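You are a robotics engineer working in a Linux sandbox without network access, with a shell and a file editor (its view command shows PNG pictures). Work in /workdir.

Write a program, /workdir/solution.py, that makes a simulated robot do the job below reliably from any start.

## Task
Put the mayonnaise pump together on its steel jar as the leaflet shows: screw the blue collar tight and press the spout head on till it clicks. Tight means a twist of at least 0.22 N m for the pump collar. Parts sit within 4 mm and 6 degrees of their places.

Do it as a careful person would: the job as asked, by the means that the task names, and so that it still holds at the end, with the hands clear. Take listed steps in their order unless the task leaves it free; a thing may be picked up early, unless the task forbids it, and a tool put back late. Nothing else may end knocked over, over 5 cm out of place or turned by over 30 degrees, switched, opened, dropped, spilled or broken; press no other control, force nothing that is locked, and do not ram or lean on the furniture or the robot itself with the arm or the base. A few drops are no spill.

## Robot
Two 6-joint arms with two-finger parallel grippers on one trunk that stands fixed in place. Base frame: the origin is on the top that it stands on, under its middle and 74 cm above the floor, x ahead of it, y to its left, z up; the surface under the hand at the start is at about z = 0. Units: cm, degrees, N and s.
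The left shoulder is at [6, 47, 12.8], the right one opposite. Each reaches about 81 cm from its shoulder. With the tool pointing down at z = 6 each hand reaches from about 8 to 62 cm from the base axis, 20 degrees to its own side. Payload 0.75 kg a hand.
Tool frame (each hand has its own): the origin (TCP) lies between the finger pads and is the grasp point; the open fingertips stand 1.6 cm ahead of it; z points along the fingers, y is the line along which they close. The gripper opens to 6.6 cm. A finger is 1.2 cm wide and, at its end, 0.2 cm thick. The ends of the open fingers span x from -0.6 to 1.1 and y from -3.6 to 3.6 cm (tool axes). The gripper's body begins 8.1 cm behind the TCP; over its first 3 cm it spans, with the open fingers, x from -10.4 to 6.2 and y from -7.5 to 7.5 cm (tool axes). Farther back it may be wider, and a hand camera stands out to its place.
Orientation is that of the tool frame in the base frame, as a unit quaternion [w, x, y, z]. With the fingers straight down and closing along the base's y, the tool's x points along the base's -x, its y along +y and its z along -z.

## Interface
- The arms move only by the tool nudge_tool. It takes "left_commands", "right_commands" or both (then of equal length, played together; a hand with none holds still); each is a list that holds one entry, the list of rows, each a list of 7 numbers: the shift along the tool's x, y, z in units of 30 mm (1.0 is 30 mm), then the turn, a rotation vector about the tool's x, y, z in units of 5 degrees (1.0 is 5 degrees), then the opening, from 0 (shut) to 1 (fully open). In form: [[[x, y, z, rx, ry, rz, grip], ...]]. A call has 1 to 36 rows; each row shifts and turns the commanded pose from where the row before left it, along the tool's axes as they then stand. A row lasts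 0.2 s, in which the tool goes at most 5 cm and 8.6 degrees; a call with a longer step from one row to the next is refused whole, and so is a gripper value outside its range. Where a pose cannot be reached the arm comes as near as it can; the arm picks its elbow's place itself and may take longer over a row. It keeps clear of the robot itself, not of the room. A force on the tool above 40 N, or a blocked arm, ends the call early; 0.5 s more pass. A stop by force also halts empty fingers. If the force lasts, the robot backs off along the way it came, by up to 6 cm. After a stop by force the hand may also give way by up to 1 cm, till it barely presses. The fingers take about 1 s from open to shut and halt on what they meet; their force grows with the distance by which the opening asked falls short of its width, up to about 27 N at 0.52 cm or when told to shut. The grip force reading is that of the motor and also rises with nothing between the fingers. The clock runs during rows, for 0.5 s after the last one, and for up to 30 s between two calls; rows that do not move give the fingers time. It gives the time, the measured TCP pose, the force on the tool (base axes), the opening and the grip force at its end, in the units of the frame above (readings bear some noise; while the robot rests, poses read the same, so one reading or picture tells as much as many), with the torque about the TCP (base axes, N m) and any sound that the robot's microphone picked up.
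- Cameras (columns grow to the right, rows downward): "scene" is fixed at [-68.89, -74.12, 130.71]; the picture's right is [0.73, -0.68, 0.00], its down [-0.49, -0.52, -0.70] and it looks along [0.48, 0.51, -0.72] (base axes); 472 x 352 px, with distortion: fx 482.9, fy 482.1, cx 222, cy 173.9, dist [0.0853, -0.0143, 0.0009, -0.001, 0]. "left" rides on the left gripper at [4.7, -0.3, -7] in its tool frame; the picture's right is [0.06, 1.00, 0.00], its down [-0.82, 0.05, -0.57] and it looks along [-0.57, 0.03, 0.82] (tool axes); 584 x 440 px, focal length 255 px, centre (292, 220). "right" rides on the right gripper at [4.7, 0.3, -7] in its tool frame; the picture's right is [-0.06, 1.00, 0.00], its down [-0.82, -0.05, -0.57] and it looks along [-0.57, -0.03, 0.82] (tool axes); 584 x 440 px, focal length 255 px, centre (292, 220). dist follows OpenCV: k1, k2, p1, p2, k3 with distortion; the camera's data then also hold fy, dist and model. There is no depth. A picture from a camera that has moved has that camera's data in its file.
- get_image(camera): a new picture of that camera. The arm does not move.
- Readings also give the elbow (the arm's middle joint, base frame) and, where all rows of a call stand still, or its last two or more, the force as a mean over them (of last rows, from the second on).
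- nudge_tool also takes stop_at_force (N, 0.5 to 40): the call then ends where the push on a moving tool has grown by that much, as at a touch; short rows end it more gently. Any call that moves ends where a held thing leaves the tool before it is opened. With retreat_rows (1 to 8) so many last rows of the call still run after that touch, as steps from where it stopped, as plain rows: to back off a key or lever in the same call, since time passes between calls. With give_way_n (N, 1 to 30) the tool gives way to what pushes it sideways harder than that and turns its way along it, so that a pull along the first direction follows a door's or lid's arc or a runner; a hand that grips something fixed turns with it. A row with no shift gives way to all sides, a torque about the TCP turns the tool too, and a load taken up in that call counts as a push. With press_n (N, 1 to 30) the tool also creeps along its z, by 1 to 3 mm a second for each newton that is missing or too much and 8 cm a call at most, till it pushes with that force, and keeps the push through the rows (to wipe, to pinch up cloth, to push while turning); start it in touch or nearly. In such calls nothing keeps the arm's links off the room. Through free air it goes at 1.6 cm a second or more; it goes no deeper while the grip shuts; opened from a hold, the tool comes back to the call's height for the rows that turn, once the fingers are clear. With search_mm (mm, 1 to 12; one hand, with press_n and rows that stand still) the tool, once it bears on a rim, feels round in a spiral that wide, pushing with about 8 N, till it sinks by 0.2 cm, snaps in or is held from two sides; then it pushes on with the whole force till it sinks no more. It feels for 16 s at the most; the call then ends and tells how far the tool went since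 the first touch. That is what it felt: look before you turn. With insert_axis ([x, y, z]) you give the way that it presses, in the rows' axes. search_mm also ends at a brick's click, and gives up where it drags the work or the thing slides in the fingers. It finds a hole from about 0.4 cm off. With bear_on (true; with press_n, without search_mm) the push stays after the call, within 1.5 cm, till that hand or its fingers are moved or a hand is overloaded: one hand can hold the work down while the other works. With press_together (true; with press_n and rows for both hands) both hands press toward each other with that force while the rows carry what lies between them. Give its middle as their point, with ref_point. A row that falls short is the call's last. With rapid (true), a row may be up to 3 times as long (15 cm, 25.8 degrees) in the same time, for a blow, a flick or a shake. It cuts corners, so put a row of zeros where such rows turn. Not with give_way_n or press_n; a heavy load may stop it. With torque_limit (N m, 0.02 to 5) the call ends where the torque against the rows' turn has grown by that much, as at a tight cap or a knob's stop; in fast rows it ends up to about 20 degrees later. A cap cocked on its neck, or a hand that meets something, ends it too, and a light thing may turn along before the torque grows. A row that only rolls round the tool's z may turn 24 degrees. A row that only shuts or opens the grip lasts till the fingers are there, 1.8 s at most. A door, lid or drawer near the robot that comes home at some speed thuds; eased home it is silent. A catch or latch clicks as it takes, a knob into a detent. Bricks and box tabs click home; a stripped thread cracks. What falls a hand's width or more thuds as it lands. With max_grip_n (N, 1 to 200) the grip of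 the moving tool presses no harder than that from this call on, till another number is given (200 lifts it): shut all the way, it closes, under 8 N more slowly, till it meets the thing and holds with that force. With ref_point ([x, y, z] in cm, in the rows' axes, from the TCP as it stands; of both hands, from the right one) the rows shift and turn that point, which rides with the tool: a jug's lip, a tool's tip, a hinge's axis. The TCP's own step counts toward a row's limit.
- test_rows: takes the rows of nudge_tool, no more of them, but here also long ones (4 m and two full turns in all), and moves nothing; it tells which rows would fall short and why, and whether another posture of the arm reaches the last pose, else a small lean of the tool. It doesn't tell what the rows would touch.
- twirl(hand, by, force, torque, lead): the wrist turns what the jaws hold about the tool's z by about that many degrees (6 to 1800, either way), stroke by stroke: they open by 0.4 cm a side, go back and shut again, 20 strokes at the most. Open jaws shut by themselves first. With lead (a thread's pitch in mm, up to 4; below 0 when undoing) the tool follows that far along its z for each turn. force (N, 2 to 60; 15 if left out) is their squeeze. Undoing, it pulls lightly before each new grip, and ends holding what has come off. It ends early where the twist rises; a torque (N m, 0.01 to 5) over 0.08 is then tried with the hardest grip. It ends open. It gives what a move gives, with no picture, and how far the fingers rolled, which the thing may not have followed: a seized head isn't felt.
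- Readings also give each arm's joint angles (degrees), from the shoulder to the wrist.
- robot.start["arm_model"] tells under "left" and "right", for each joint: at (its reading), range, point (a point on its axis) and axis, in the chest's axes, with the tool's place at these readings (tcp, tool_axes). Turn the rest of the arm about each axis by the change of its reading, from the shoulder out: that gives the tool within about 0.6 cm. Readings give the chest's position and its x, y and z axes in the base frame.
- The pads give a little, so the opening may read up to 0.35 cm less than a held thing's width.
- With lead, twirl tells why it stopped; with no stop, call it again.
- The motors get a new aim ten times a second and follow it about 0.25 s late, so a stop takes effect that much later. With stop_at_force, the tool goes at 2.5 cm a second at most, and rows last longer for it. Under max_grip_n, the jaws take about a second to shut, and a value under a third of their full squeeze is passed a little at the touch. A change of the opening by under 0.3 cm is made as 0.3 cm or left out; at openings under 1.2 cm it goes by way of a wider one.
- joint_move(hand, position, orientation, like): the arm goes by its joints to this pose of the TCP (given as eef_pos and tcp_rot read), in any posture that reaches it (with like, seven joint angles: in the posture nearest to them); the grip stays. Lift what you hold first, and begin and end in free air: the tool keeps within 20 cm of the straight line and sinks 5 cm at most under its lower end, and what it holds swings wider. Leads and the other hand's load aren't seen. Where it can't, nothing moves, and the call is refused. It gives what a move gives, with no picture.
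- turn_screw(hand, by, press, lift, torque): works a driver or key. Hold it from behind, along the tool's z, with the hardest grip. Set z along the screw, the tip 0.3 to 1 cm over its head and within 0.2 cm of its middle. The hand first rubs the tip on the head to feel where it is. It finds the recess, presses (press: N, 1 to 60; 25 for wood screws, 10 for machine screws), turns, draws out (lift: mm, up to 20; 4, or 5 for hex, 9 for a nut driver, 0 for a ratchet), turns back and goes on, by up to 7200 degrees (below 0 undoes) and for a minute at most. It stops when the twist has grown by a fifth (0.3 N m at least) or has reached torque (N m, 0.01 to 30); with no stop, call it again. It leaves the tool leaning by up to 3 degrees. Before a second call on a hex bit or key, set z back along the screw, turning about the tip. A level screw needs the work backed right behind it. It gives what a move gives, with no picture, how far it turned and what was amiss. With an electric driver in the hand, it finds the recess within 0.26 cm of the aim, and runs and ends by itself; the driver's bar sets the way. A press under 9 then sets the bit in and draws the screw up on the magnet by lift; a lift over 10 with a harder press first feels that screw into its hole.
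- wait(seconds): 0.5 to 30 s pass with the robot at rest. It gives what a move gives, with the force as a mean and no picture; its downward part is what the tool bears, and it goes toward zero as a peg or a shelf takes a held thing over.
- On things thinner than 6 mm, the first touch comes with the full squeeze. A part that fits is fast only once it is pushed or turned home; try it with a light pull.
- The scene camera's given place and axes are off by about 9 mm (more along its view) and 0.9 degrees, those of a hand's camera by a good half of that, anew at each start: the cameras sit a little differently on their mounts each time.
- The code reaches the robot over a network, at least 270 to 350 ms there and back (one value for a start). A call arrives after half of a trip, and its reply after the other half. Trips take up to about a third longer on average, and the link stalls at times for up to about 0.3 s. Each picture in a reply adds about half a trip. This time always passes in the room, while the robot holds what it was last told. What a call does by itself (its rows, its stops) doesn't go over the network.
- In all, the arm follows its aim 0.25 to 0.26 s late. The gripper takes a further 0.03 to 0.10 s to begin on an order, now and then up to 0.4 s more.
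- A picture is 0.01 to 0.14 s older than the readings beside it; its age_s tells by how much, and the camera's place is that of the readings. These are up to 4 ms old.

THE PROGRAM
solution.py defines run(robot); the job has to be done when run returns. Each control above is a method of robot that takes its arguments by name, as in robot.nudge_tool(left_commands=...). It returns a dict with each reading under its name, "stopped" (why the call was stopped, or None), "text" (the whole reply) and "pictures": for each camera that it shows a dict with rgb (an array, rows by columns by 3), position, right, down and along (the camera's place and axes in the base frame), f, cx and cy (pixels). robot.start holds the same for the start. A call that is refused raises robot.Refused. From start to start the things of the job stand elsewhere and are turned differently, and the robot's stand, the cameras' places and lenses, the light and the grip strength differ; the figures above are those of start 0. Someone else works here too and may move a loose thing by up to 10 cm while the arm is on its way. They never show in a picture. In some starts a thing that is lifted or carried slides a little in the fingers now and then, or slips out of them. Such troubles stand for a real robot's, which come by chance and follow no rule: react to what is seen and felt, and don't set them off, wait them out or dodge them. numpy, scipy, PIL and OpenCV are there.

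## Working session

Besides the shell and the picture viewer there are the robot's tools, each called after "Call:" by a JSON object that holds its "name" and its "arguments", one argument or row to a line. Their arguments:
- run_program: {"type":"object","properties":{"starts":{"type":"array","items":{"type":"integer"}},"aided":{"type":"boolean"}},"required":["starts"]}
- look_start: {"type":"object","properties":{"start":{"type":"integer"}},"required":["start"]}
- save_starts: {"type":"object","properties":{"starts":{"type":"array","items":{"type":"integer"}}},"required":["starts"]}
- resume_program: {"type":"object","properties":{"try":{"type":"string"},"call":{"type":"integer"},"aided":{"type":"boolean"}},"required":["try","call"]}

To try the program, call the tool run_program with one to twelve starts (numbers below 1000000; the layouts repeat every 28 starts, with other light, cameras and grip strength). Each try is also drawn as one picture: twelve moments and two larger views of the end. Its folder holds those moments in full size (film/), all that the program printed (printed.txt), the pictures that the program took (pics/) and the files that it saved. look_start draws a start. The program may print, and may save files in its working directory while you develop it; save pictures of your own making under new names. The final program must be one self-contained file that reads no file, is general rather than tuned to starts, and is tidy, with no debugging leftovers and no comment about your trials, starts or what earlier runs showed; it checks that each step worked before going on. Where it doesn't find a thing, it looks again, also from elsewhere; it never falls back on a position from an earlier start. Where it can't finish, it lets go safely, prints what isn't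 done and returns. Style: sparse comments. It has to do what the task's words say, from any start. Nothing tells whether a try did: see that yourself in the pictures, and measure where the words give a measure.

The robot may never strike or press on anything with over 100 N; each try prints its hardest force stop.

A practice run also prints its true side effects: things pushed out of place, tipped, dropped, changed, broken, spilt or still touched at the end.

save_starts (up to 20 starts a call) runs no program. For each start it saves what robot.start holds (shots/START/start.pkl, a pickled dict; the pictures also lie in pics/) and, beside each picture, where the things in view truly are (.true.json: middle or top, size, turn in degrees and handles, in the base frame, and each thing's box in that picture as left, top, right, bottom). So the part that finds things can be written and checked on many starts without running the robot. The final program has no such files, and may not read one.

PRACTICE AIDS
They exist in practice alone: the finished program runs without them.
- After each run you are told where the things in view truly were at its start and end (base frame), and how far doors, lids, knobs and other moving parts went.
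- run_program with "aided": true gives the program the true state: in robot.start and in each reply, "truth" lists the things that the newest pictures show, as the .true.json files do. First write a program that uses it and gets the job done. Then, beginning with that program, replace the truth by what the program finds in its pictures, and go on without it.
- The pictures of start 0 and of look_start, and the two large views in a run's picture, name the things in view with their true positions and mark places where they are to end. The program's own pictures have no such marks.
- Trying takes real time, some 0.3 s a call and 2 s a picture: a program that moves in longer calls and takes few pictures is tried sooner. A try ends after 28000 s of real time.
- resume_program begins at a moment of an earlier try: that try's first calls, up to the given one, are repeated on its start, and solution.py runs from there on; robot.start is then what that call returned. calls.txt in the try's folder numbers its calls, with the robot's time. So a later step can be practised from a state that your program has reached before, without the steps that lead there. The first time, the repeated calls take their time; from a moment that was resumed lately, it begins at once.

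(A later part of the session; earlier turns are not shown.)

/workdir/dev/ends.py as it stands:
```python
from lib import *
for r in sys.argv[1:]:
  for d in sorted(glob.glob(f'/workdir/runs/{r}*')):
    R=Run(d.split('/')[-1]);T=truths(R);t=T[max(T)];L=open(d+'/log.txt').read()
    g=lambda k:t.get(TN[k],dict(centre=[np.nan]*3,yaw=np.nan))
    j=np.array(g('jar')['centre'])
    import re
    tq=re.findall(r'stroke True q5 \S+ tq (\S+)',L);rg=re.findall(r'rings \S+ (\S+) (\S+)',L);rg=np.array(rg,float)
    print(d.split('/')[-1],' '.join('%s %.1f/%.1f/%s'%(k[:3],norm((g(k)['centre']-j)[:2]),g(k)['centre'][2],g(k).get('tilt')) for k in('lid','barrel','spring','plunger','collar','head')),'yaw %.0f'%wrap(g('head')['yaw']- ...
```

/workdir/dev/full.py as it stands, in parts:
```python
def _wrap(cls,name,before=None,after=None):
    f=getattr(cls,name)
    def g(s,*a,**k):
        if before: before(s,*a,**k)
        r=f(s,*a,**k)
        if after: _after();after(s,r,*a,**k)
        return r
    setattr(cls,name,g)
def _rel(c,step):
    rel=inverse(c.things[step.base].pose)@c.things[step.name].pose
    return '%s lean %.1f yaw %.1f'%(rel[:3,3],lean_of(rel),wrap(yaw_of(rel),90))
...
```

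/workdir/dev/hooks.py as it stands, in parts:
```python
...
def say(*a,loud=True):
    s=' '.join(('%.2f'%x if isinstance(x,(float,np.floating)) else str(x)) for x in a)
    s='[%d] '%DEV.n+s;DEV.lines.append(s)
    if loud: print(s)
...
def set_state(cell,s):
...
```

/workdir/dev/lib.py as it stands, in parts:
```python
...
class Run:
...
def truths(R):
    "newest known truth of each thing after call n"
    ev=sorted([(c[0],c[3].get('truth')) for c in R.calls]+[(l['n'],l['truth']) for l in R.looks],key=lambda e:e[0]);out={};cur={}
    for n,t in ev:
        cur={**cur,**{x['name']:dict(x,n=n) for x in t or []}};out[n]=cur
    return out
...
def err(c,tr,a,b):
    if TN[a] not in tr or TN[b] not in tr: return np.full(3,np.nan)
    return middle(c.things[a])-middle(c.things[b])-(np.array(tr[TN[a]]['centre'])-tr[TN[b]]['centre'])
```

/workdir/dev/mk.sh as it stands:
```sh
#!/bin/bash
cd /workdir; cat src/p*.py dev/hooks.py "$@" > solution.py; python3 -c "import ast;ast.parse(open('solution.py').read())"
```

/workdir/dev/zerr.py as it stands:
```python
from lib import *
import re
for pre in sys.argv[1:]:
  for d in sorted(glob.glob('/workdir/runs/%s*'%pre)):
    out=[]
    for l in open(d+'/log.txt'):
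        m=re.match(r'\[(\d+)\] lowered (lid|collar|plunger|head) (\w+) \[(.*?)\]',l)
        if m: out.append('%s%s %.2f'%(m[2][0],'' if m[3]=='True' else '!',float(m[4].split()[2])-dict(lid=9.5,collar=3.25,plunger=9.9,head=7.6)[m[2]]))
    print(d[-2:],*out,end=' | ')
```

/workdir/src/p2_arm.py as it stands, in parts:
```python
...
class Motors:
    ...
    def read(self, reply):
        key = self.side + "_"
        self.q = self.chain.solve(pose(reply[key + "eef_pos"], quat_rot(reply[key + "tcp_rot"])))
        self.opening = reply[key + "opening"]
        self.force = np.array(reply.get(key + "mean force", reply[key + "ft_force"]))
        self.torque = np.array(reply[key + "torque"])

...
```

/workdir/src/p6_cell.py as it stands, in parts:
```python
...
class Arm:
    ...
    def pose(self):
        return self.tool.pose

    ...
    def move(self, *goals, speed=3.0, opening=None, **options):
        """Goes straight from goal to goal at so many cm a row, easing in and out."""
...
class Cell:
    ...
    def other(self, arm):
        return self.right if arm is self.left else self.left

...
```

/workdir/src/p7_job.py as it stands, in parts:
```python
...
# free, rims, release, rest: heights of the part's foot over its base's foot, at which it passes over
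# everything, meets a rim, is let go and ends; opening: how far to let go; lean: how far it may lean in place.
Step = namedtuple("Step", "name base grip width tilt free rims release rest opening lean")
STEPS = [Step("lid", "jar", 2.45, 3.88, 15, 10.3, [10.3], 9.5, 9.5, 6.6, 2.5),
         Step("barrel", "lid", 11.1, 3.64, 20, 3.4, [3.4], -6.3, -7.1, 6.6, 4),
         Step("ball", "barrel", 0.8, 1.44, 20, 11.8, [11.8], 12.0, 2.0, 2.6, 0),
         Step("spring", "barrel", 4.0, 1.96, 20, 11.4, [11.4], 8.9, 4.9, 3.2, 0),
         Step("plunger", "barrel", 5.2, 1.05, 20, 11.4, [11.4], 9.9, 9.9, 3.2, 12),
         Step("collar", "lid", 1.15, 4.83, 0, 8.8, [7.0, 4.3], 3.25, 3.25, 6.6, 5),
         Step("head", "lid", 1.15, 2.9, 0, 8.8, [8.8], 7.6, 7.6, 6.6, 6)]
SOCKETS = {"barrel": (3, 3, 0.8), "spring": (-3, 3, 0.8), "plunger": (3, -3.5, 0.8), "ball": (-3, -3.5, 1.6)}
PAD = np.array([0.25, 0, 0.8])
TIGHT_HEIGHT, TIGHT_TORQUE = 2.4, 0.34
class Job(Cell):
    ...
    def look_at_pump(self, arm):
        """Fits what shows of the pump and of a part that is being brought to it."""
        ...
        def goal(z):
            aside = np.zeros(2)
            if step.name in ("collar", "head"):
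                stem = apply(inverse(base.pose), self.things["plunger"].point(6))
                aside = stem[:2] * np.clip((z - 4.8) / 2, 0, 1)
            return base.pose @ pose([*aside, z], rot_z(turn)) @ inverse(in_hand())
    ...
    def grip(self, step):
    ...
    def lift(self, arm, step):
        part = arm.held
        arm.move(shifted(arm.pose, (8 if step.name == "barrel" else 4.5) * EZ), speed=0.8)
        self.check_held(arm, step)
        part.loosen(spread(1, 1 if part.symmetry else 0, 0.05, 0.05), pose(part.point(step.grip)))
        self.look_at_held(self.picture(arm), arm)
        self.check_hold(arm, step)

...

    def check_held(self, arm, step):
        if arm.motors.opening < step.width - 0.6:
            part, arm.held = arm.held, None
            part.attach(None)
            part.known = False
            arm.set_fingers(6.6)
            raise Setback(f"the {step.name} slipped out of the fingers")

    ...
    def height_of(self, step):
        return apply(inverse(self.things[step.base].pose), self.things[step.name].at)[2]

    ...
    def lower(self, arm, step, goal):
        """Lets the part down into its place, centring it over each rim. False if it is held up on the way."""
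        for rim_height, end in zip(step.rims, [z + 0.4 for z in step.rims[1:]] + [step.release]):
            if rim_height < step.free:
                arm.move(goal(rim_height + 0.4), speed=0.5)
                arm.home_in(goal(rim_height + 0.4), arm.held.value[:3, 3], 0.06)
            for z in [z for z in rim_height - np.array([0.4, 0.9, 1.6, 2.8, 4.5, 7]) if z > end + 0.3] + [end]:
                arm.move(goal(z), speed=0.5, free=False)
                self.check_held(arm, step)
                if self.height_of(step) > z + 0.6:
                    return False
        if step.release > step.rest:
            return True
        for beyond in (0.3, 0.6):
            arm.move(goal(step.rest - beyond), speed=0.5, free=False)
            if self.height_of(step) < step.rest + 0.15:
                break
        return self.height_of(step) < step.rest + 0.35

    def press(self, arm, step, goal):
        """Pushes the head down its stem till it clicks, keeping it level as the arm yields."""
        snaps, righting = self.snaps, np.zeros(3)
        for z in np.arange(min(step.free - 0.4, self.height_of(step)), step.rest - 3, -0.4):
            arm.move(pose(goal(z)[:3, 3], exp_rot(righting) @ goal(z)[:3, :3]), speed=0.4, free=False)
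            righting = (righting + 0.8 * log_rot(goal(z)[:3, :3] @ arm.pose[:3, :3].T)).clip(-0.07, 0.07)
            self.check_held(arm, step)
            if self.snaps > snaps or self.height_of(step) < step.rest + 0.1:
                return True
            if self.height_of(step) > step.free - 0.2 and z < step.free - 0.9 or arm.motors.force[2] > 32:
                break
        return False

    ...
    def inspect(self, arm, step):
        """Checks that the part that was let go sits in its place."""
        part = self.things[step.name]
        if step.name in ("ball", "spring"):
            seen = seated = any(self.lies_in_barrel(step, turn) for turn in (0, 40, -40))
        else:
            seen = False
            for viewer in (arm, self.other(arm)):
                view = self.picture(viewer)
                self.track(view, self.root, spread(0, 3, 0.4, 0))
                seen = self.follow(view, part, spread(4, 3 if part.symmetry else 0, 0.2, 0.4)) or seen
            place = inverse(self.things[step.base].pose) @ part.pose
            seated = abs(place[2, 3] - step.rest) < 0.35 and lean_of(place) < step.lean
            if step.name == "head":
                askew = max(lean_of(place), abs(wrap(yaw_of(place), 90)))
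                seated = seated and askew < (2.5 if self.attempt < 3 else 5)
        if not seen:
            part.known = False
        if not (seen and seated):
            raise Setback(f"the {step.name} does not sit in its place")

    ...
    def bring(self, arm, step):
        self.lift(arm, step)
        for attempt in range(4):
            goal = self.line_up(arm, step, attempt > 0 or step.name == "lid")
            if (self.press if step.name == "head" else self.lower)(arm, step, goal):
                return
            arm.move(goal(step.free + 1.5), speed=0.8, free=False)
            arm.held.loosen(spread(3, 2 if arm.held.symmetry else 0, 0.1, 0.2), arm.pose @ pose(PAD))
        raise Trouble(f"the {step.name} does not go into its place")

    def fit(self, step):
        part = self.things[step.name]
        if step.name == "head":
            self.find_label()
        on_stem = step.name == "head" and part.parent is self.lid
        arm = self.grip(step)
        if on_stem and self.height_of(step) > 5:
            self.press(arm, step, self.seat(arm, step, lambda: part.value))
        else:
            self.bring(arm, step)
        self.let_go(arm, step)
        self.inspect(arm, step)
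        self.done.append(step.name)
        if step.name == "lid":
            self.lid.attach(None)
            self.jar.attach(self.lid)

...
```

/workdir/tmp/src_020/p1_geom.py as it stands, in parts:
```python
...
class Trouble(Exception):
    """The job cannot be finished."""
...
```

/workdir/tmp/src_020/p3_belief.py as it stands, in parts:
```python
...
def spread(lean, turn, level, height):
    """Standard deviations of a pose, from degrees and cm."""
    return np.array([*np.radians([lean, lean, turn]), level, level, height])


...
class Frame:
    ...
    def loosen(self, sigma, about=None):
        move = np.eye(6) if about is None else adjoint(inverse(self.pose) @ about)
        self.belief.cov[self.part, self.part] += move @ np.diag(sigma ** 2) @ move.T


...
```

```bash
cd /workdir/dev && cat > t91.py <<'E'
from lib import *
R=Run('027_start91');T=truths(R);c=R.cell
calls={x[0]:x for x in R.calls}
for n in range(225,256):
    if n in R.by:
        set_state(c,R.by[n]['after']);tr=T[n]
        print(n,'look','col-lid err',err(c,tr,'collar','lid'),'lid est',c.lid.at,'true',tr['pump lid']['centre'],'col est',c.things['collar'].at,'true',tr['pump collar']['centre'],tr['pump collar']['n'],'tcp',c.left.tool.at)
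    else:
        x=calls[n];r=x[3];tr=T[n]
        print(n,'eef',r['left_eef_pos'],'F',r['left_ft_force'],'op',r['left_opening'],'col',tr['pump collar']['centre'],tr['pump collar']['n'],tr['pump collar'].get('tilt'),'lid',tr['pump lid']['centre'],r.get('heard'))
E
python3 t91.py
```

```text
225 look col-lid err [ 0.03 -0.09 -0.04] lid est [13.33 -1.15  9.49] true [13.9, -1.2, 11.2] col est [12.85 -1.54 20.03] true [13.4, -1.5, 21.2] 225 tcp [12.89 -1.8  22.35]
226 look col-lid err [ 0.01 -0.06  0.09] lid est [13.32 -1.13  9.49] true [13.9, -1.2, 11.2] col est [12.82 -1.47 20.15] true [13.4, -1.5, 21.2] 226 tcp [12.86 -1.78 22.42]
227 eef [13.69, -2.49, 21.27] F [1.2, -13.1, 3.5] op 4.71 col [14.2, -1.2, 20.0] 227 1 lid [13.9, -1.2, 11.2] None
228 look col-lid err [-0.05 -0.07 -0.02] lid est [13.32 -1.14  9.49] true [13.9, -1.2, 11.2] col est [13.56 -1.22 18.84] true [14.2, -1.2, 20.0] 228 tcp [13.58 -1.46 21.14]
229 look col-lid err [-0.06 -0.06  0.02] lid est [13.32 -1.13  9.49] true [13.9, -1.2, 11.2] col est [13.56 -1.19 18.89] true [14.2, -1.2, 20.0] 229 tcp [13.57 -1.44 21.17]
230 eef [13.51, -2.46, 20.92] F [1.6, -7.9, 1.5] op 4.71 col [14.0, -1.2, 19.6] 230 1 lid [13.9, -1.2, 11.2] None
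231 eef [13.51, -2.45, 20.93] F [0.2, -6.8, 1.3] op 4.71 col [14.0, -1.2, 19.6] 231 1 lid [13.9, -1.2, 11.2] None
232 eef [13.68, -2.5, 20.94] F [1.2, -11.1, 2.7] op 4.71 col [14.1, -1.2, 19.7] 232 1 lid [13.9, -1.2, 11.2] None
233 eef [13.68, -2.49, 20.94] F [1.8, -9.6, 2.9] op 4.71 col [14.1, -1.2, 19.7] 233 1 lid [13.9, -1.2, 11.2] None
234 eef [13.64, -2.49, 20.87] F [2.2, -14.8, 5.3] op 4.71 col [14.1, -1.2, 19.6] 234 1 lid [13.9, -1.2, 11.2] None
235 eef [13.64, -2.46, 19.17] F [0.6, -1.2, -2.2] op 4.71 col [14.1, -1.2, 17.9] 235 1 lid [13.9, -1.2, 11.2] None
236 eef [13.63, -2.55, 18.55] F [2.3, -13.0, 3.2] op 4.71 col [14.1, -1.3, 17.3] 236 1 lid [13.9, -1.2, 11.2] None
237 eef [13.64, -2.45, 18.04] F [0.4, 1.7, -1.9] op 4.71 col [14.1, -1.2, 16.4] 237 1 lid [13.9, -1.2, 11.2] None
238 eef [13.62, -2.61, 17.45] F [1.1, -8.7, 3.0] op 4.71 col [14.1, -1.3, 15.8] 238 1 lid [13.9, -1.2, 11.2] None
239 eef [13.58, -2.46, 16.83] F [0.1, 3.8, -1.5] op 4.71 col [14.1, -1.2, 15.2] 239 1 lid [13.9, -1.2, 11.2] None
240 eef [13.66, -2.45, 16.63] F [-0.1, 2.4, -1.8] op 4.71 col [14.1, -1.2, 15.0] 240 1 lid [13.9, -1.2, 11.2] None
241 eef [13.64, -2.46, 16.64] F [-0.2, -1.0, 1.0] op 4.71 col [14.1, -1.2, 15.0] 241 1 lid [13.9, -1.2, 11.2] None
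242 eef [13.48, -2.6, 16.46] F [0.9, -5.5, 1.1] op 4.71 col [14.0, -1.3, 14.8] 242 1 lid [13.9, -1.2, 11.2] None
243 eef [13.47, -2.59, 16.46] F [0.8, -4.7, 0.6] op 4.71 col [13.9, -1.3, 14.8] 243 1 lid [13.9, -1.2, 11.2] None
244 eef [13.44, -2.34, 16.49] F [0.4, 5.3, -2.3] op 4.71 col [13.9, -1.1, 14.9] 244 0 lid [13.9, -1.2, 11.2] None
245 eef [13.44, -2.41, 16.5] F [-0.9, 6.5, -3.5] op 4.71 col [13.9, -1.1, 14.9] 245 0 lid [13.9, -1.2, 11.2] None
246 eef [13.48, -2.51, 16.52] F [0.5, 1.3, -0.6] op 4.71 col [14.0, -1.3, 14.9] 246 1 lid [13.9, -1.2, 11.2] None
247 eef [13.58, -2.48, 15.87] F [-0.8, 5.1, -1.5] op 4.71 col [14.1, -1.2, 14.2] 247 1 lid [13.9, -1.2, 11.2] None
248 eef [13.42, -2.55, 15.6] F [2.5, -9.4, 10.0] op 4.71 col [13.9, -1.3, 13.9] 248 1 lid [13.9, -1.3, 11.2] None
249 eef [13.44, -2.55, 15.57] F [0.3, 1.2, 6.6] op 4.71 col [13.9, -1.3, 13.9] 249 0 lid [13.9, -1.3, 11.2] None
250 eef [13.45, -2.56, 15.55] F [1.1, -2.2, 10.6] op 4.71 col [13.9, -1.3, 13.9] 250 0 lid [13.9, -1.3, 11.2] None
251 eef [13.55, -2.49, 22.02] F [-1.8, 7.8, -6.1] op 4.71 col [14.0, -1.2, 20.4] 251 1 lid [14.0, -1.2, 17.7] None
252 eef [13.55, -2.45, 23.42] F [0.2, -0.8, -1.0] op 4.71 col [14.0, -1.2, 21.8] 252 1 lid [14.0, -1.2, 19.1] None
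253 look col-lid err [0.07 0.05 7.89] lid est [13.32 -1.13  9.49] true [14.0, -1.3, 19.1] col est [13.37 -1.07 20.65] true [14.0, -1.3, 21.8] 253 tcp [13.4  -1.35 23.26]
254 look col-lid err [0.1  0.05 7.85] lid est [13.32 -1.13  9.49] true [14.0, -1.3, 19.1] col est [13.41 -1.04 20.61] true [14.0, -1.3, 21.8] 254 tcp [13.43 -1.33 23.21]
255 eef [13.57, -2.5, 26.35] F [-0.8, 7.9, -5.3] op 4.71 col [14.0, -1.3, 24.7] 255 1 lid [14.0, -1.2, 22.0] None
```

```bash
cd /workdir && python3 - <<'E'
p='src/p7_job.py';s=open(p).read()
def rep(a,b,n=1):
    global s
    assert s.count(a)==n,(a,s.count(a));s=s.replace(a,b)
rep('''opening: how far to let go; lean: how far it may lean in place.
Step = namedtuple("Step", "name base grip width tilt free rims release rest opening lean")
STEPS = [Step("lid", "jar", 2.45, 3.88, 15, 10.3, [10.3], 9.5, 9.5, 6.6, 2.5),
         Step("barrel", "lid", 11.1, 3.64, 20, 3.4, [3.4], -6.3, -7.1, 6.6, 4),
         Step("ball", "barrel", 0.8, 1.44, 20, 11.8, [11.8], 12.0, 2.0, 2.6, 0),
         Step("spring", "barrel", 4.0, 1.96, 20, 11.4, [11.4], 8.9, 4.9, 3.2, 0),
         Step("plunger", "barrel", 5.2, 1.05, 20, 11.4, [11.4], 9.9, 9.9, 3.2, 12),
         Step("collar", "lid", 1.15, 4.83, 0, 8.8, [7.0, 4.3], 3.25, 3.25, 6.6, 5),
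         Step("head", "lid", 1.15, 2.9, 0, 8.8, [8.8], 7.6, 7.6, 6.6, 6)]
''','''opening: how far to let go;
# slack, lean: how far off its height and the upright it may be and still count as in place.
Step = namedtuple("Step", "name base grip width tilt free rims release rest opening slack lean")
STEPS = [Step("lid", "jar", 2.45, 3.88, 15, 10.3, [10.3], 9.5, 9.5, 6.6, 0.35, 2.5),
         Step("barrel", "lid", 11.1, 3.64, 20, 3.4, [3.4], -6.3, -7.1, 6.6, 0.35, 4),
         Step("ball", "barrel", 0.8, 1.44, 20, 11.8, [11.8], 12.0, 2.0, 2.6, 0, 0),
         Step("spring", "barrel", 4.0, 1.96, 20, 11.4, [11.4], 8.9, 4.9, 3.2, 0, 0),
         Step("plunger", "barrel", 5.2, 1.05, 20, 11.4, [11.4], 9.9, 9.9, 3.2, 0.35, 12),
         Step("collar", "lid", 1.15, 4.83, 0, 8.8, [7.0, 4.3], 3.25, 3.25, 6.6, 0.55, 5),
         Step("head", "lid", 1.15, 2.9, 0, 8.8, [8.8], 7.6, 7.6, 6.6, 0.35, 6)]
''')
rep('''    def check_held(self, arm, step):
        if arm.motors.opening < step.width - 0.6:
''','''    def is_empty(self, arm, step):
        return arm.motors.opening < step.width - 0.6

    def check_held(self, arm, step):
        if self.is_empty(arm, step):
''')
rep('''                arm.move(goal(z), speed=0.5, free=False)
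                self.check_held(arm, step)
                if self.height_of(step) > z + 0.6:
''','''                arm.move(goal(z), speed=0.5, free=False)
                if self.is_empty(arm, step):
                    return True
                if self.height_of(step) > z + 0.6:
''')
rep('''        return self.height_of(step) < step.rest + 0.35

''','''        return self.height_of(step) < step.rest + step.slack

''')
rep('''        """Pushes the head down its stem till it clicks, keeping it level as the arm yields."""''',
    '''        """Pushes a part down the stem till it clicks or is home, keeping it level as the arm yields."""''')
rep('''            self.check_held(arm, step)
            if self.snaps > snaps or self.height_of(step) < step.rest + 0.1:
''','''            if self.snaps > snaps or self.height_of(step) < step.rest + 0.1 or self.is_empty(arm, step):
''')
rep("abs(place[2, 3] - step.rest) < 0.35 and","abs(place[2, 3] - step.rest) < step.slack and")
rep('''            if (self.press if step.name == "head" else self.lower)(arm, step, goal):
                return
            arm.move(goal(step.free + 1.5), speed=0.8, free=False)
            arm.held.loosen(spread(3, 2 if arm.held.symmetry else 0, 0.1, 0.2), arm.pose @ pose(PAD))
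        raise Trouble(f"the {step.name} does not go into its place")
''','''            if (self.press if step.name == "head" else self.lower)(arm, step, goal) or self.slid_home(arm, step):
                return
            arm.move(goal(step.free + 1.5), speed=0.8, free=False)
            arm.held.loosen(spread(2, 1 if arm.held.symmetry else 0, 0.05, 0.1), arm.pose @ pose(PAD))
        raise Trouble(f"the {step.name} does not go into its place")

    def slid_home(self, arm, step):
        """Looks whether a part that seems held up has only slid in the fingers and is in its place."""
        arm.held.loosen(spread(2, 2 if arm.held.symmetry else 0, 0.1, 0.4), arm.pose @ pose(PAD))
        for viewer in (arm, self.other(arm)):
            self.look_at_pump(viewer)
        return self.height_of(step) < step.release + step.slack
''')
rep('''        on_stem = step.name == "head" and part.parent is self.lid
        arm = self.grip(step)
        if on_stem and self.height_of(step) > 5:
''','''        on_stem = step.name in ("collar", "head") and part.parent is self.lid
        arm = self.grip(step)
        # Lifting a part that has caught on would take the pump along.
        if on_stem and -2.5 < self.height_of(step) - step.rest < (2.5 if step.name == "head" else step.slack):
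''')
open(p,'w').write(s)
E
cat dev/full.py; ls dev; grep -n "resume\|RESUME" dev/*.py | grep -v hooks | head
```

```text
def _wrap(cls,name,before=None,after=None):
    f=getattr(cls,name)
    def g(s,*a,**k):
        if before: before(s,*a,**k)
        r=f(s,*a,**k)
        if after: _after();after(s,r,*a,**k)
        return r
    setattr(cls,name,g)
def _rel(c,step):
    rel=inverse(c.things[step.base].pose)@c.things[step.name].pose
    return '%s lean %.1f yaw %.1f'%(rel[:3,3],lean_of(rel),wrap(yaw_of(rel),90))
_wrap(Job,'fit',lambda c,step:mark('%s %d'%(step.name,sum(m[0].startswith(step.name) for m in DEV.marks))))
_wrap(Job,'screw',lambda c,step:mark('screw %d'%sum(m[0].startswith('screw') for m in DEV.marks)))
_wrap(Job,'find',lambda c,t,*a,**k:say('find',t.name,loud=False),lambda c,r,t,*a,**k:say('found',where(t),loud=len(DEV.marks)>0))
_wrap(Job,'choose_grasp',None,lambda c,r,step:say('grasp',r[0].side,'az %.0f tilt %.0f'%(bearing(c.things[step.name].pose@r[1]),180-lean_of(r[1])),where(c.things[step.name]),loud=False))
_wrap(Job,'line_up',None,lambda c,r,arm,step,*a:say('lined',_rel(c,step),'in hand',apply(arm.held.value,[0,0,step.grip]),arm.held.value[:3,2],loud=False))
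for n in ('lower','press'): _wrap(Job,n,None,lambda c,r,arm,step,g:say('lowered',step.name,r,_rel(c,step),'F',arm.motors.force,loud=not r))
_wrap(Job,'turn_collar',None,lambda c,r,arm:say('stroke',r,'q5 %.0f tq %.2f'%(arm.motors.q[5],arm.motors.torque[2]),_rel(c,STEPS[5]),where(c.lid),loud=False))
_wrap(Job,'inspect',None,lambda c,r,arm,step:say('inspected',step.name,_rel(c,step),loud=False))
_wrap(Job,'screw',None,lambda c,r,step:say('screwed',_rel(c,step),loud=False))
_wrap(View,"rings",None,lambda v,r,t,z,radii:say('rings',z,'%.1f %.2f'%(np.median(r),abs(np.diff(r)).mean()),loud=False))
_init=Setback.__init__
def _si(s,why): _init(s,why);_after();say('SETBACK',why,loud=False)
Setback.__init__=_si
def body(c):
    try:
        try: c.assemble()
        except (Trouble,c.robot.Refused) as e: say('TROUBLE',e)
        c.clear_off()
        if c.left_to_do(): say('NOT DONE',c.left_to_do())
    finally:
        _after();c.robot.r.get_image(camera='scene')
def run(robot): dev_run(robot,body,Job)
a.py
base0.py
ends.py
fing.py
fr.py
fr2.py
full.py
geo1.py
geo2.py
geo3.py
geo4.py
hooks.py
kin.py
kin0.py
lib.py
lined.py
live.py
mk.sh
mont.py
o1.py
replay.py
res.py
seq.py
sh.py
slides.py
small.py
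t.py
t1.py
t2.py
t3.py
t4.py
t5.py
t6.py
t7.py
t8.py
t91.py
tune.py
vt.py
walls.py
zerr.py
dev/res.py:4:open('/workdir/tmp/resume.py','w').write('import base64,zlib\nRESUME=pickle.loads(zlib.decompress(base64.b64decode(%r)))\n'%base64.b64encode(zlib.compress(pickle.dumps(dict(start=R.start,state=st)))))
dev/t.py:4:def run(robot): dev_run(robot,body,Job,RESUME)
dev/t5.py:17:def run(robot): dev_run(robot,body,resume=RESUME)
dev/t6.py:19:def run(robot): dev_run(robot,body,resume=RESUME)
dev/t7.py:22:def run(robot): dev_run(robot,body,resume=RESUME)
dev/t8.py:20:def run(robot): dev_run(robot,body,resume=RESUME)
```

```bash
cd /workdir && cat >> dev/full.py <<'E'
_wrap(Job,'slid_home',None,lambda c,r,arm,step:say('slid_home',step.name,r,_rel(c,step)))
E
dev/mk.sh dev/full.py && echo ok
```

```text
ok
```

Call:
{"name": "run_program", "arguments": {
  "starts": [91,92,93,94,95,96,97,98,99,100,101,102],
  "aided": true
}}

```text
start 91: the program ran to its end; ended at 818 s after 379 calls; force stops 0; side effects: none; picture: runs/028_start91/film.png
truly, at the start (base frame, cm): pump jar middle [13.9, -1.1, 5.2], turned -120.0 degrees; pump lid middle [13.7, 24.1, 2.5], turned -95.0 degrees; pump barrel middle [15.0, -28.0, 6.5], turned -90.0 degrees; pump spring middle [15.0, -22.0, 3.3], turned -90.0 degrees; pump plunger middle [8.5, -28.0, 3.8], turned -90.0 degrees; pump collar middle [3.8, 25.0, 1.9], turned -95.0 degrees; spout head middle [9.4, 14.0, 1.9], turned -95.0 degrees; draining stand middle [12.0, -25.0, 2.7], turned -90.0 degrees; green t-shirt middle [34.2, -72.8, 4.4], its own corners (two of the hem, then the upper outer ends) [[24.7, -73.7, 0.5], [35.2, -70.8, 0.2], [26.1, -85.7, 1.2], [27.2, -66.8, 0.1]], the middle of its top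 edge [45.3, -76.0, 0.5], 12% lying open; draining board middle [10.4, 20.9, 0.4], turned -95.0 degrees
truly, at the end (base frame, cm): pump jar middle [13.9, -1.1, 5.2], turned -120.0 degrees; pump lid middle [13.9, -1.1, 11.2], turned -119.0 degrees; pump collar middle [13.9, -1.1, 13.0], turned -90.0 degrees; spout head middle [11.0, 0.6, 18.2], turned -119.0 degrees; draining stand middle [11.9, -25.1, 2.7], turned -90.0 degrees; draining board middle [10.4, 20.9, 0.4], turned -95.0 degrees; mayonnaise pump leaflet middle [36.1, 4.1, 13.3], turned -89.0 degrees

start 92: the program ran to its end; ended at 767 s after 367 calls; force stops 0; side effects: none; picture: runs/028_start92/film.png
truly, at the start (base frame, cm): pump jar middle [18.6, -1.8, 5.2], turned -104.0 degrees; pump lid middle [19.2, 30.7, 2.5], turned -82.0 degrees; pump barrel middle [20.0, -23.0, 6.5], turned -90.0 degrees; valve ball middle [13.5, -17.0, 2.4], turned -90.0 degrees; pump spring middle [20.0, -17.0, 3.3], turned -90.0 degrees; pump plunger middle [13.5, -23.0, 3.8], turned -90.0 degrees; pump collar middle [9.3, 29.3, 1.9], turned -82.0 degrees; spout head middle [17.3, 19.8, 1.9], turned -82.0 degrees; mayonnaise pump leaflet middle [45.9, -1.0, 13.3], turned -101.0 degrees; draining stand middle [17.0, -20.0, 2.7], turned -90.0 degrees; draining board middle [16.7, 26.8, 0.4], turned -82.0 degrees
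truly, at the end (base frame, cm): pump jar middle [18.5, -1.9, 5.2], turned -104.0 degrees; pump lid middle [18.5, -2.1, 11.2], turned -104.0 degrees; pump plunger middle [18.5, -2.1, 15.3], turned -88.0 degrees; pump collar middle [18.5, -2.1, 13.0], turned -103.0 degrees; spout head middle [15.3, -1.2, 18.2], turned -106.0 degrees; draining board middle [16.7, 26.8, 0.4], turned -82.0 degrees; draining stand middle [17.1, -20.0, 2.7], turned -90.0 degrees; mayonnaise pump leaflet middle [45.9, -1.0, 13.3], turned -101.0 degrees
the collar is not where it was; trying again
[222] found collar [17.11 29.85  0.79] yaw 0.0 lean 0.0

start 93: the program ran to its end; ended at 804 s after 377 calls; force stops 0; side effects: none; picture: runs/028_start93/film.png
truly, at the start (base frame, cm): pump jar middle [13.6, 0.8, 5.2], turned -115.0 degrees; pump lid middle [14.7, 24.2, 2.5], turned -93.0 degrees; pump barrel middle [15.0, -28.0, 6.5], turned -90.0 degrees; valve ball middle [8.5, -22.0, 2.4], turned -90.0 degrees; pump spring middle [15.0, -22.0, 3.3], turned -90.0 degrees; pump plunger middle [8.5, -28.0, 3.8], turned -90.0 degrees; pump collar middle [4.7, 24.7, 1.9], turned -93.0 degrees; spout head middle [10.7, 13.9, 1.9], turned -93.0 degrees; draining stand middle [12.0, -25.0, 2.7], turned -90.0 degrees; mayonnaise pump leaflet middle [42.2, -4.1, 13.3], turned -85.0 degrees; draining board middle [11.5, 20.8, 0.4], turned -93.0 degrees
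truly, at the end (base frame, cm): pump jar middle [13.6, 0.7, 5.2], turned -115.0 degrees; pump lid middle [13.7, 0.7, 11.2], turned -115.0 degrees; pump plunger middle [13.7, 0.6, 15.3], turned -88.0 degrees; pump collar middle [13.7, 0.7, 13.0], turned -104.0 degrees; spout head middle [10.7, 2.0, 18.2], turned -116.0 degrees; draining stand middle [12.0, -25.0, 2.7], turned -90.0 degrees; draining board middle [11.5, 20.8, 0.4], turned -93.0 degrees; mayonnaise pump leaflet middle [42.2, -4.1, 13.3], turned -85.0 degrees

start 94: the program ran to its end; ended at 804 s after 385 calls; force stops 0; side effects: none; picture: runs/028_start94/film.png
truly, at the start (base frame, cm): pump jar middle [13.7, -7.4, 5.2], turned -102.0 degrees; pump lid middle [14.4, 24.9, 2.5], turned -96.0 degrees; pump barrel middle [14.5, -28.1, 6.5], turned -89.0 degrees; valve ball middle [7.8, -22.3, 2.4], turned -89.0 degrees; pump spring middle [14.3, -22.1, 3.3], turned -89.0 degrees; pump plunger middle [8.0, -28.3, 3.8], turned -89.0 degrees; pump collar middle [4.4, 25.9, 1.9], turned -96.0 degrees; spout head middle [9.9, 14.8, 1.9], turned -96.0 degrees; draining stand middle [11.4, -25.2, 2.7], turned -89.0 degrees; green t-shirt middle [34.2, -72.8, 4.4], its own corners (two of the hem, then the upper outer ends) [[24.7, -73.7, 0.5], [35.2, -70.8, 0.2], [26.1, -85.7, 1.2], [27.2, -66.8, 0.1]], the middle of its top edge [45.3, -76.0, 0.5], 12% lying open
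truly, at the end (base frame, cm): pump jar middle [13.7, -7.4, 5.2], turned -103.0 degrees; pump lid middle [13.8, -7.4, 11.2], turned -102.0 degrees; pump plunger middle [13.7, -7.3, 15.3], turned -90.0 degrees; pump collar middle [13.8, -7.4, 13.0], turned -88.0 degrees; spout head middle [10.4, -6.6, 18.1], turned -101.0 degrees; draining stand middle [11.4, -25.2, 2.7], turned -89.0 degrees; draining board middle [11.0, 21.7, 0.4], turned -96.0 degrees; mayonnaise pump leaflet middle [34.4, 2.9, 13.3], turned -88.0 degrees
the head is not where it was; trying again
[338] found head [18.5  21.79  0.8 ] yaw -100.2 lean 0.0

start 95: the program ran to its end; ended at 756 s after 364 calls; force stops 0; side effects: none; picture: runs/028_start95/film.png
truly, at the start (base frame, cm): pump jar middle [17.1, -0.2, 5.2], turned -62.0 degrees; pump lid middle [18.8, 30.5, 2.5], turned -85.0 degrees; pump barrel middle [20.0, -23.0, 6.5], turned -90.0 degrees; valve ball middle [13.5, -17.0, 2.4], turned -90.0 degrees; pump spring middle [20.0, -17.0, 3.3], turned -90.0 degrees; pump plunger middle [13.5, -23.0, 3.8], turned -90.0 degrees; pump collar middle [8.8, 29.7, 1.9], turned -85.0 degrees; spout head middle [16.3, 19.7, 1.9], turned -85.0 degrees; mayonnaise pump leaflet middle [47.3, -1.7, 13.3], turned -84.0 degrees; draining stand middle [17.0, -20.0, 2.7], turned -90.0 degrees; draining board middle [16.1, 26.7, 0.4], turned -85.0 degrees
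truly, at the end (base frame, cm): pump jar middle [17.1, -0.1, 5.2], turned -63.0 degrees; pump lid middle [17.1, -0.1, 11.2], turned -153.0 degrees; pump plunger middle [17.1, -0.1, 15.3], turned -84.0 degrees; pump collar middle [17.1, -0.1, 13.0], turned -95.0 degrees; spout head middle [14.1, -1.6, 18.1], turned -63.0 degrees; draining board middle [16.1, 26.7, 0.4], turned -85.0 degrees; draining stand middle [16.9, -19.9, 2.7], turned -90.0 degrees; mayonnaise pump leaflet middle [47.3, -1.7, 13.3], turned -84.0 degrees

start 96: the program ran to its end; ended at 822 s after 395 calls; force stops 0; side effects: none; picture: runs/028_start96/film.png
truly, at the start (base frame, cm): pump jar middle [14.0, -7.5, 5.2], turned -67.0 degrees; pump lid middle [12.5, 22.2, 2.5], turned -89.0 degrees; pump barrel middle [14.5, -28.1, 6.5], turned -87.0 degrees; valve ball middle [7.7, -22.5, 2.4], turned -87.0 degrees; pump spring middle [14.2, -22.2, 3.3], turned -87.0 degrees; pump plunger middle [8.0, -28.5, 3.8], turned -87.0 degrees; pump collar middle [2.5, 22.1, 1.9], turned -89.0 degrees; spout head middle [9.2, 11.6, 1.9], turned -89.0 degrees; draining stand middle [11.3, -25.3, 2.7], turned -87.0 degrees; mayonnaise pump leaflet middle [38.1, 5.5, 13.3], turned -84.0 degrees
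truly, at the end (base frame, cm): pump jar middle [14.0, -7.5, 5.2], turned -67.0 degrees; pump lid middle [14.0, -7.6, 11.2], turned -68.0 degrees; pump plunger middle [14.1, -7.6, 15.3], turned -124.0 degrees; pump collar middle [14.0, -7.6, 13.0], turned -79.0 degrees; spout head middle [11.0, -8.9, 18.2], turned -68.0 degrees; draining stand middle [11.3, -25.3, 2.7], turned -87.0 degrees; draining board middle [9.5, 18.7, 0.4], turned -89.0 degrees; mayonnaise pump leaflet middle [38.1, 5.5, 13.3], turned -84.0 degrees

start 97: the program ran to its end; ended at 723 s after 337 calls; force stops 0; side effects: none; picture: runs/028_start97/film.png
truly, at the start (base frame, cm): pump jar middle [17.0, 4.5, 5.2], turned -103.0 degrees; pump lid middle [19.8, 29.5, 2.5], turned -88.0 degrees; pump barrel middle [20.0, -23.0, 6.5], turned -90.0 degrees; valve ball middle [13.5, -17.0, 2.4], turned -90.0 degrees; pump spring middle [20.0, -17.0, 3.3], turned -90.0 degrees; pump plunger middle [13.5, -23.0, 3.8], turned -90.0 degrees; pump collar middle [9.8, 29.1, 1.9], turned -88.0 degrees; spout head middle [16.9, 18.8, 1.9], turned -88.0 degrees; mayonnaise pump leaflet middle [47.2, -5.8, 13.3], turned -75.0 degrees; draining stand middle [17.0, -20.0, 2.7], turned -90.0 degrees; draining board middle [16.9, 25.8, 0.4], turned -88.0 degrees
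truly, at the end (base frame, cm): pump jar middle [17.0, 4.5, 5.2], turned -103.0 degrees; pump lid middle [17.0, 4.5, 11.2], turned -104.0 degrees; pump plunger middle [17.0, 4.5, 15.3], turned -82.0 degrees; pump collar middle [17.0, 4.5, 13.0], turned -96.0 degrees; spout head middle [13.7, 5.3, 18.2], turned -103.0 degrees; draining board middle [16.9, 25.8, 0.4], turned -88.0 degrees; draining stand middle [17.0, -20.0, 2.7], turned -90.0 degrees; mayonnaise pump leaflet middle [47.2, -5.8, 13.3], turned -75.0 degrees

start 98: the program ran to its end; ended at 784 s after 371 calls; force stops 0; side effects: none; picture: runs/028_start98/film.png
truly, at the start (base frame, cm): pump jar middle [13.6, 2.6, 5.2], turned -54.0 degrees; pump lid middle [14.6, 27.2, 2.5], turned -99.0 degrees; pump barrel middle [15.0, -23.0, 6.5], turned -90.0 degrees; valve ball middle [8.5, -17.0, 2.4], turned -90.0 degrees; pump spring middle [15.0, -17.0, 3.3], turned -90.0 degrees; pump plunger middle [8.5, -23.0, 3.8], turned -90.0 degrees; pump collar middle [4.7, 28.8, 1.9], turned -99.0 degrees; spout head middle [9.7, 17.4, 1.9], turned -99.0 degrees; mayonnaise pump leaflet middle [40.7, 7.8, 13.3], turned -100.0 degrees; draining stand middle [12.0, -20.0, 2.7], turned -90.0 degrees; draining board middle [11.1, 24.2, 0.4], turned -99.0 degrees
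truly, at the end (base frame, cm): pump jar middle [13.6, 2.6, 5.2], turned -55.0 degrees; pump lid middle [13.6, 2.5, 11.2], turned -145.0 degrees; pump collar middle [13.6, 2.5, 13.0], turned -107.0 degrees; spout head middle [10.8, 0.6, 18.1], turned -54.0 degrees; draining board middle [11.1, 24.2, 0.4], turned -99.0 degrees; draining stand middle [11.9, -20.0, 2.7], turned -90.0 degrees; mayonnaise pump leaflet middle [40.7, 7.8, 13.3], turned -100.0 degrees

start 99: the program ran to its end; ended at 797 s after 374 calls; force stops 0; side effects: none; picture: runs/028_start99/film.png
truly, at the start (base frame, cm): pump jar middle [17.9, 3.1, 5.2], turned -75.0 degrees; pump lid middle [19.7, 28.4, 2.5], turned -86.0 degrees; pump barrel middle [18.3, -23.1, 6.5], turned -78.0 degrees; valve ball middle [10.7, -18.5, 2.4], turned -78.0 degrees; pump spring middle [17.1, -17.2, 3.3], turned -78.0 degrees; pump plunger middle [12.0, -24.4, 3.8], turned -78.0 degrees; pump collar middle [9.7, 27.7, 1.9], turned -86.0 degrees; spout head middle [17.1, 17.7, 1.9], turned -86.0 degrees; mayonnaise pump leaflet middle [45.5, -5.1, 13.3], turned -89.0 degrees; draining stand middle [14.8, -20.8, 2.7], turned -78.0 degrees; draining board middle [16.9, 24.7, 0.4], turned -86.0 degrees
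truly, at the end (base frame, cm): pump jar middle [18.0, 3.0, 5.2], turned -77.0 degrees; pump lid middle [17.9, 2.9, 11.2], turned -77.0 degrees; pump plunger middle [17.9, 2.8, 15.3], turned -73.0 degrees; pump collar middle [17.9, 2.9, 13.0], turned -94.0 degrees; spout head middle [14.6, 1.9, 18.1], turned -74.0 degrees; draining board middle [16.9, 24.7, 0.4], turned -86.0 degrees; draining stand middle [14.5, -21.0, 2.7], turned -77.0 degrees; mayonnaise pump leaflet middle [45.5, -5.1, 13.3], turned -89.0 degrees
the head is not where it was; trying again
[339] found head [21.39 26.82  0.8 ] yaw -87.9 lean 0.0

start 100: the program ran to its end; ended at 780 s after 374 calls; force stops 0; side effects: none; picture: runs/028_start100/film.png
truly, at the start (base frame, cm): pump jar middle [18.6, 3.8, 5.2], turned -54.0 degrees; pump lid middle [20.0, 29.1, 2.5], turned -84.0 degrees; pump barrel middle [20.0, -23.0, 6.5], turned -90.0 degrees; valve ball middle [13.5, -17.0, 2.4], turned -90.0 degrees; pump spring middle [20.0, -17.0, 3.3], turned -90.0 degrees; pump plunger middle [13.5, -23.0, 3.8], turned -90.0 degrees; pump collar middle [10.0, 28.0, 1.9], turned -84.0 degrees; spout head middle [17.7, 18.3, 1.9], turned -84.0 degrees; mayonnaise pump leaflet middle [43.1, 2.7, 13.3], turned -94.0 degrees; draining stand middle [17.0, -20.0, 2.7], turned -90.0 degrees; draining board middle [17.3, 25.3, 0.4], turned -84.0 degrees
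truly, at the end (base frame, cm): pump jar middle [18.7, 3.7, 5.2], turned -56.0 degrees; pump lid middle [18.7, 3.7, 11.2], turned -145.0 degrees; pump plunger middle [18.8, 3.7, 15.3], turned -94.0 degrees; pump collar middle [18.7, 3.7, 13.0], turned -91.0 degrees; spout head middle [16.1, 1.7, 18.1], turned -54.0 degrees; draining board middle [17.3, 25.3, 0.4], turned -84.0 degrees; draining stand middle [17.1, -20.0, 2.7], turned -91.0 degrees; mayonnaise pump leaflet middle [43.1, 2.7, 13.3], turned -94.0 degrees

start 101: the program ran to its end; ended at 810 s after 377 calls; force stops 0; side effects: none; picture: runs/028_start101/film.png
truly, at the start (base frame, cm): pump jar middle [13.0, -0.4, 5.2], turned -90.0 degrees; pump lid middle [13.9, 24.4, 2.5], turned -84.0 degrees; pump barrel middle [15.0, -28.0, 6.5], turned -90.0 degrees; valve ball middle [8.5, -22.0, 2.4], turned -90.0 degrees; pump spring middle [15.0, -22.0, 3.3], turned -90.0 degrees; pump plunger middle [8.5, -28.0, 3.8], turned -90.0 degrees; pump collar middle [4.0, 23.4, 1.9], turned -84.0 degrees; spout head middle [11.6, 13.6, 1.9], turned -84.0 degrees; mayonnaise pump leaflet middle [41.2, -0.6, 13.3], turned -96.0 degrees; draining board middle [11.3, 20.6, 0.4], turned -84.0 degrees; green t-shirt middle [34.2, -72.8, 4.4], its own corners (two of the hem, then the upper outer ends) [[24.7, -73.7, 0.5], [35.2, -70.8, 0.2], [26.1, -85.7, 1.2], [27.2, -66.8, 0.1]], the middle of its top edge [45.3, -76.0, 0.5], 12% lying open; draining stand middle [12.0, -25.0, 2.7], turned -90.0 degrees
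truly, at the end (base frame, cm): pump jar middle [13.0, -0.3, 5.2], turned -91.0 degrees; pump lid middle [12.9, -0.4, 11.2], turned -91.0 degrees; pump plunger middle [13.0, -0.4, 15.3], turned -59.0 degrees; pump collar middle [12.9, -0.4, 13.0], turned -91.0 degrees; spout head middle [9.6, -0.4, 18.1], turned -91.0 degrees; draining stand middle [12.0, -25.1, 2.7], turned -90.0 degrees; draining board middle [11.3, 20.6, 0.4], turned -84.0 degrees; mayonnaise pump leaflet middle [41.2, -0.6, 13.3], turned -96.0 degrees
the head does not sit in its place; trying again

start 102: the program ran to its end; ended at 727 s after 350 calls; force stops 0; side effects: none; picture: runs/028_start102/film.png
truly, at the start (base frame, cm): pump jar middle [16.1, 0.7, 5.2], turned -81.0 degrees; pump lid middle [17.0, 27.8, 2.5], turned -86.0 degrees; pump barrel middle [20.0, -23.0, 6.5], turned -90.0 degrees; valve ball middle [13.5, -17.0, 2.4], turned -90.0 degrees; pump spring middle [20.0, -17.0, 3.3], turned -90.0 degrees; pump plunger middle [13.5, -23.0, 3.8], turned -90.0 degrees; pump collar middle [7.0, 27.1, 1.9], turned -86.0 degrees; spout head middle [14.4, 17.1, 1.9], turned -86.0 degrees; mayonnaise pump leaflet middle [39.6, -1.6, 13.3], turned -81.0 degrees; draining stand middle [17.0, -20.0, 2.7], turned -90.0 degrees; draining board middle [14.3, 24.1, 0.4], turned -86.0 degrees
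truly, at the end (base frame, cm): pump jar middle [16.2, 0.6, 5.2], turned -84.0 degrees; pump lid middle [16.2, 0.5, 11.2], turned -85.0 degrees; pump collar middle [16.2, 0.5, 13.0], turned -89.0 degrees; spout head middle [12.9, 0.2, 18.1], turned -84.0 degrees; draining stand middle [17.0, -20.0, 2.7], turned -90.0 degrees; draining board middle [14.3, 24.1, 0.4], turned -86.0 degrees; mayonnaise pump leaflet middle [39.6, -1.6, 13.3], turned -81.0 degrees
```

```bash
cd /workdir/dev && python3 ends.py 028; python3 zerr.py 028; echo; grep -h "inspected head\|SETBACK" ../runs/028_start101/log.txt; grep -n "lined" ../runs/028_start91/log.txt | cut -c1-200
```

```text
028_start100 lid 0.0/11.2/0 bar 0.1/8.1/0 spr 0.1/9.8/0 plu 0.1/15.3/0 col 0.0/13.0/0 hea 3.3/18.1/1 yaw 2 tq ['0.49'] ball 2.9 spr 2.9 2
028_start101 lid 0.1/11.2/0 bar 0.1/8.1/0 spr 0.1/9.8/0 plu 0.1/15.3/0 col 0.1/13.0/0 hea 3.4/18.1/1 yaw 0 tq ['0.49'] ball 2.3 spr 3.9 2
028_start102 lid 0.1/11.2/0 bar 0.1/8.1/0 spr 0.1/9.8/0 plu 0.1/15.3/0 col 0.1/13.0/0 hea 3.3/18.1/2 yaw 0 tq ['0.49'] ball 2.2 spr 3.3 2
028_start91 lid 0.0/11.2/0 bar 0.1/8.1/0 spr 0.1/9.8/0 plu 0.0/15.3/0 col 0.0/13.0/0 hea 3.4/18.2/1 yaw 1 tq ['0.50'] ball 2.3 spr 3.0 2
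028_start92 lid 0.2/11.2/0 bar 0.1/8.1/0 spr 0.1/9.8/0 plu 0.2/15.3/0 col 0.2/13.0/0 hea 3.3/18.2/0 yaw -2 tq ['0.50'] ball 2.3 spr 3.3 2
028_start93 lid 0.1/11.2/0 bar 0.1/8.1/0 spr 0.2/9.8/0 plu 0.1/15.3/0 col 0.1/13.0/0 hea 3.2/18.2/2 yaw -1 tq ['0.57'] ball 2.1 spr 3.3 2
028_start94 lid 0.1/11.2/0 bar 0.1/8.1/0 spr 0.2/9.8/0 plu 0.1/15.3/0 col 0.1/13.0/0 hea 3.4/18.1/2 yaw 2 tq ['0.55'] ball 1.5 spr 3.1 2
028_start95 lid 0.0/11.2/0 bar 0.0/8.1/0 spr 0.1/9.8/0 plu 0.0/15.3/0 col 0.0/13.0/0 hea 3.4/18.1/0 yaw 0 tq ['0.50'] ball 2.3 spr 2.5 2
028_start96 lid 0.1/11.2/0 bar 0.1/8.1/0 spr 0.2/9.8/0 plu 0.1/15.3/0 col 0.1/13.0/0 hea 3.3/18.2/2 yaw -1 tq ['0.53'] ball 1.9 spr 3.2 2
028_start97 lid 0.0/11.2/0 bar 0.1/8.1/0 spr 0.1/9.8/0 plu 0.0/15.3/0 col 0.0/13.0/0 hea 3.4/18.2/1 yaw 0 tq ['0.50'] ball 2.7 spr 2.4 2
028_start98 lid 0.1/11.2/0 bar 0.2/8.1/0 spr 0.2/9.8/0 plu 0.1/15.3/0 col 0.1/13.0/0 hea 3.4/18.1/2 yaw 1 tq ['0.53'] ball 2.6 spr 2.1 2
028_start99 lid 0.1/11.2/0 bar 0.1/8.1/0 spr 0.1/9.8/0 plu 0.2/15.3/0 col 0.1/13.0/0 hea 3.6/18.1/2 yaw 3 tq ['0.61'] ball 2.7 spr 2.9 2
00 l 0.03 p 0.11 c 0.02 h -0.02 | 01 l -0.01 p 0.13 c 0.05 h -0.06 h -0.02 | 02 l 0.07 p 0.12 c 0.07 h -0.08 | 91 l 0.07 p 0.11 c 0.02 h 0.03 | 92 l 0.03 p 0.14 c 0.05 h 0.01 | 93 l 0.11 p 0.05 c 0.11 h 0.02 | 94 l 0.09 p 0.09 c 0.01 h 0.03 | 95 l 0.08 p 0.10 c -0.01 h 0.03 | 96 l 0.12 p 0.09 c 0.03 h 0.03 | 97 l 0.03 p 0.11 c 0.02 h 0.10 | 98 l 0.05 p 0.07 c 0.05 h -0.06 | 99 l 0.01 p 0.12 c 0.02 h 0.01 | 
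[359] SETBACK the head does not sit in its place
[374] inspected head [ 0.05 -0.01  7.6 ] lean 0.1 yaw 0.0
30:[63] lined [-0.05 -0.03 10.6 ] lean 0.0 yaw 0.0 in hand [0.4  0.01 0.74] [-0.26  0.   -0.96]
45:[93] lined [ 0.02 -0.    3.72] lean 0.0 yaw 39.6 in hand [ 0.25 -0.02  0.82] [-0.34 -0.01 -0.94]
60:[132] lined [-0.05  0.02 12.15] lean 0.4 yaw -0.8 in hand [ 0.12 -0.01  0.7 ] [-0.35 -0.   -0.94]
77:[167] lined [ 0.04  0.01 11.76] lean 0.2 yaw -0.1 in hand [ 0.3  -0.04  0.73] [-0.32 -0.01 -0.95]
94:[206] lined [ 0.02 -0.11 11.66] lean 0.5 yaw 20.2 in hand [ 0.19 -0.02  0.69] [-0.26 -0.01 -0.97]
109:[249] lined [ 0.11 -0.02  9.1 ] lean 0.8 yaw -43.2 in hand [0.25 0.01 0.88] [ 0.01  0.02 -1.  ]
141:[364] lined [ 0.01 -0.09  9.05] lean 0.1 yaw 0.0 in hand [0.31 0.04 0.8 ] [ 0.   -0.01 -1.  ]
```

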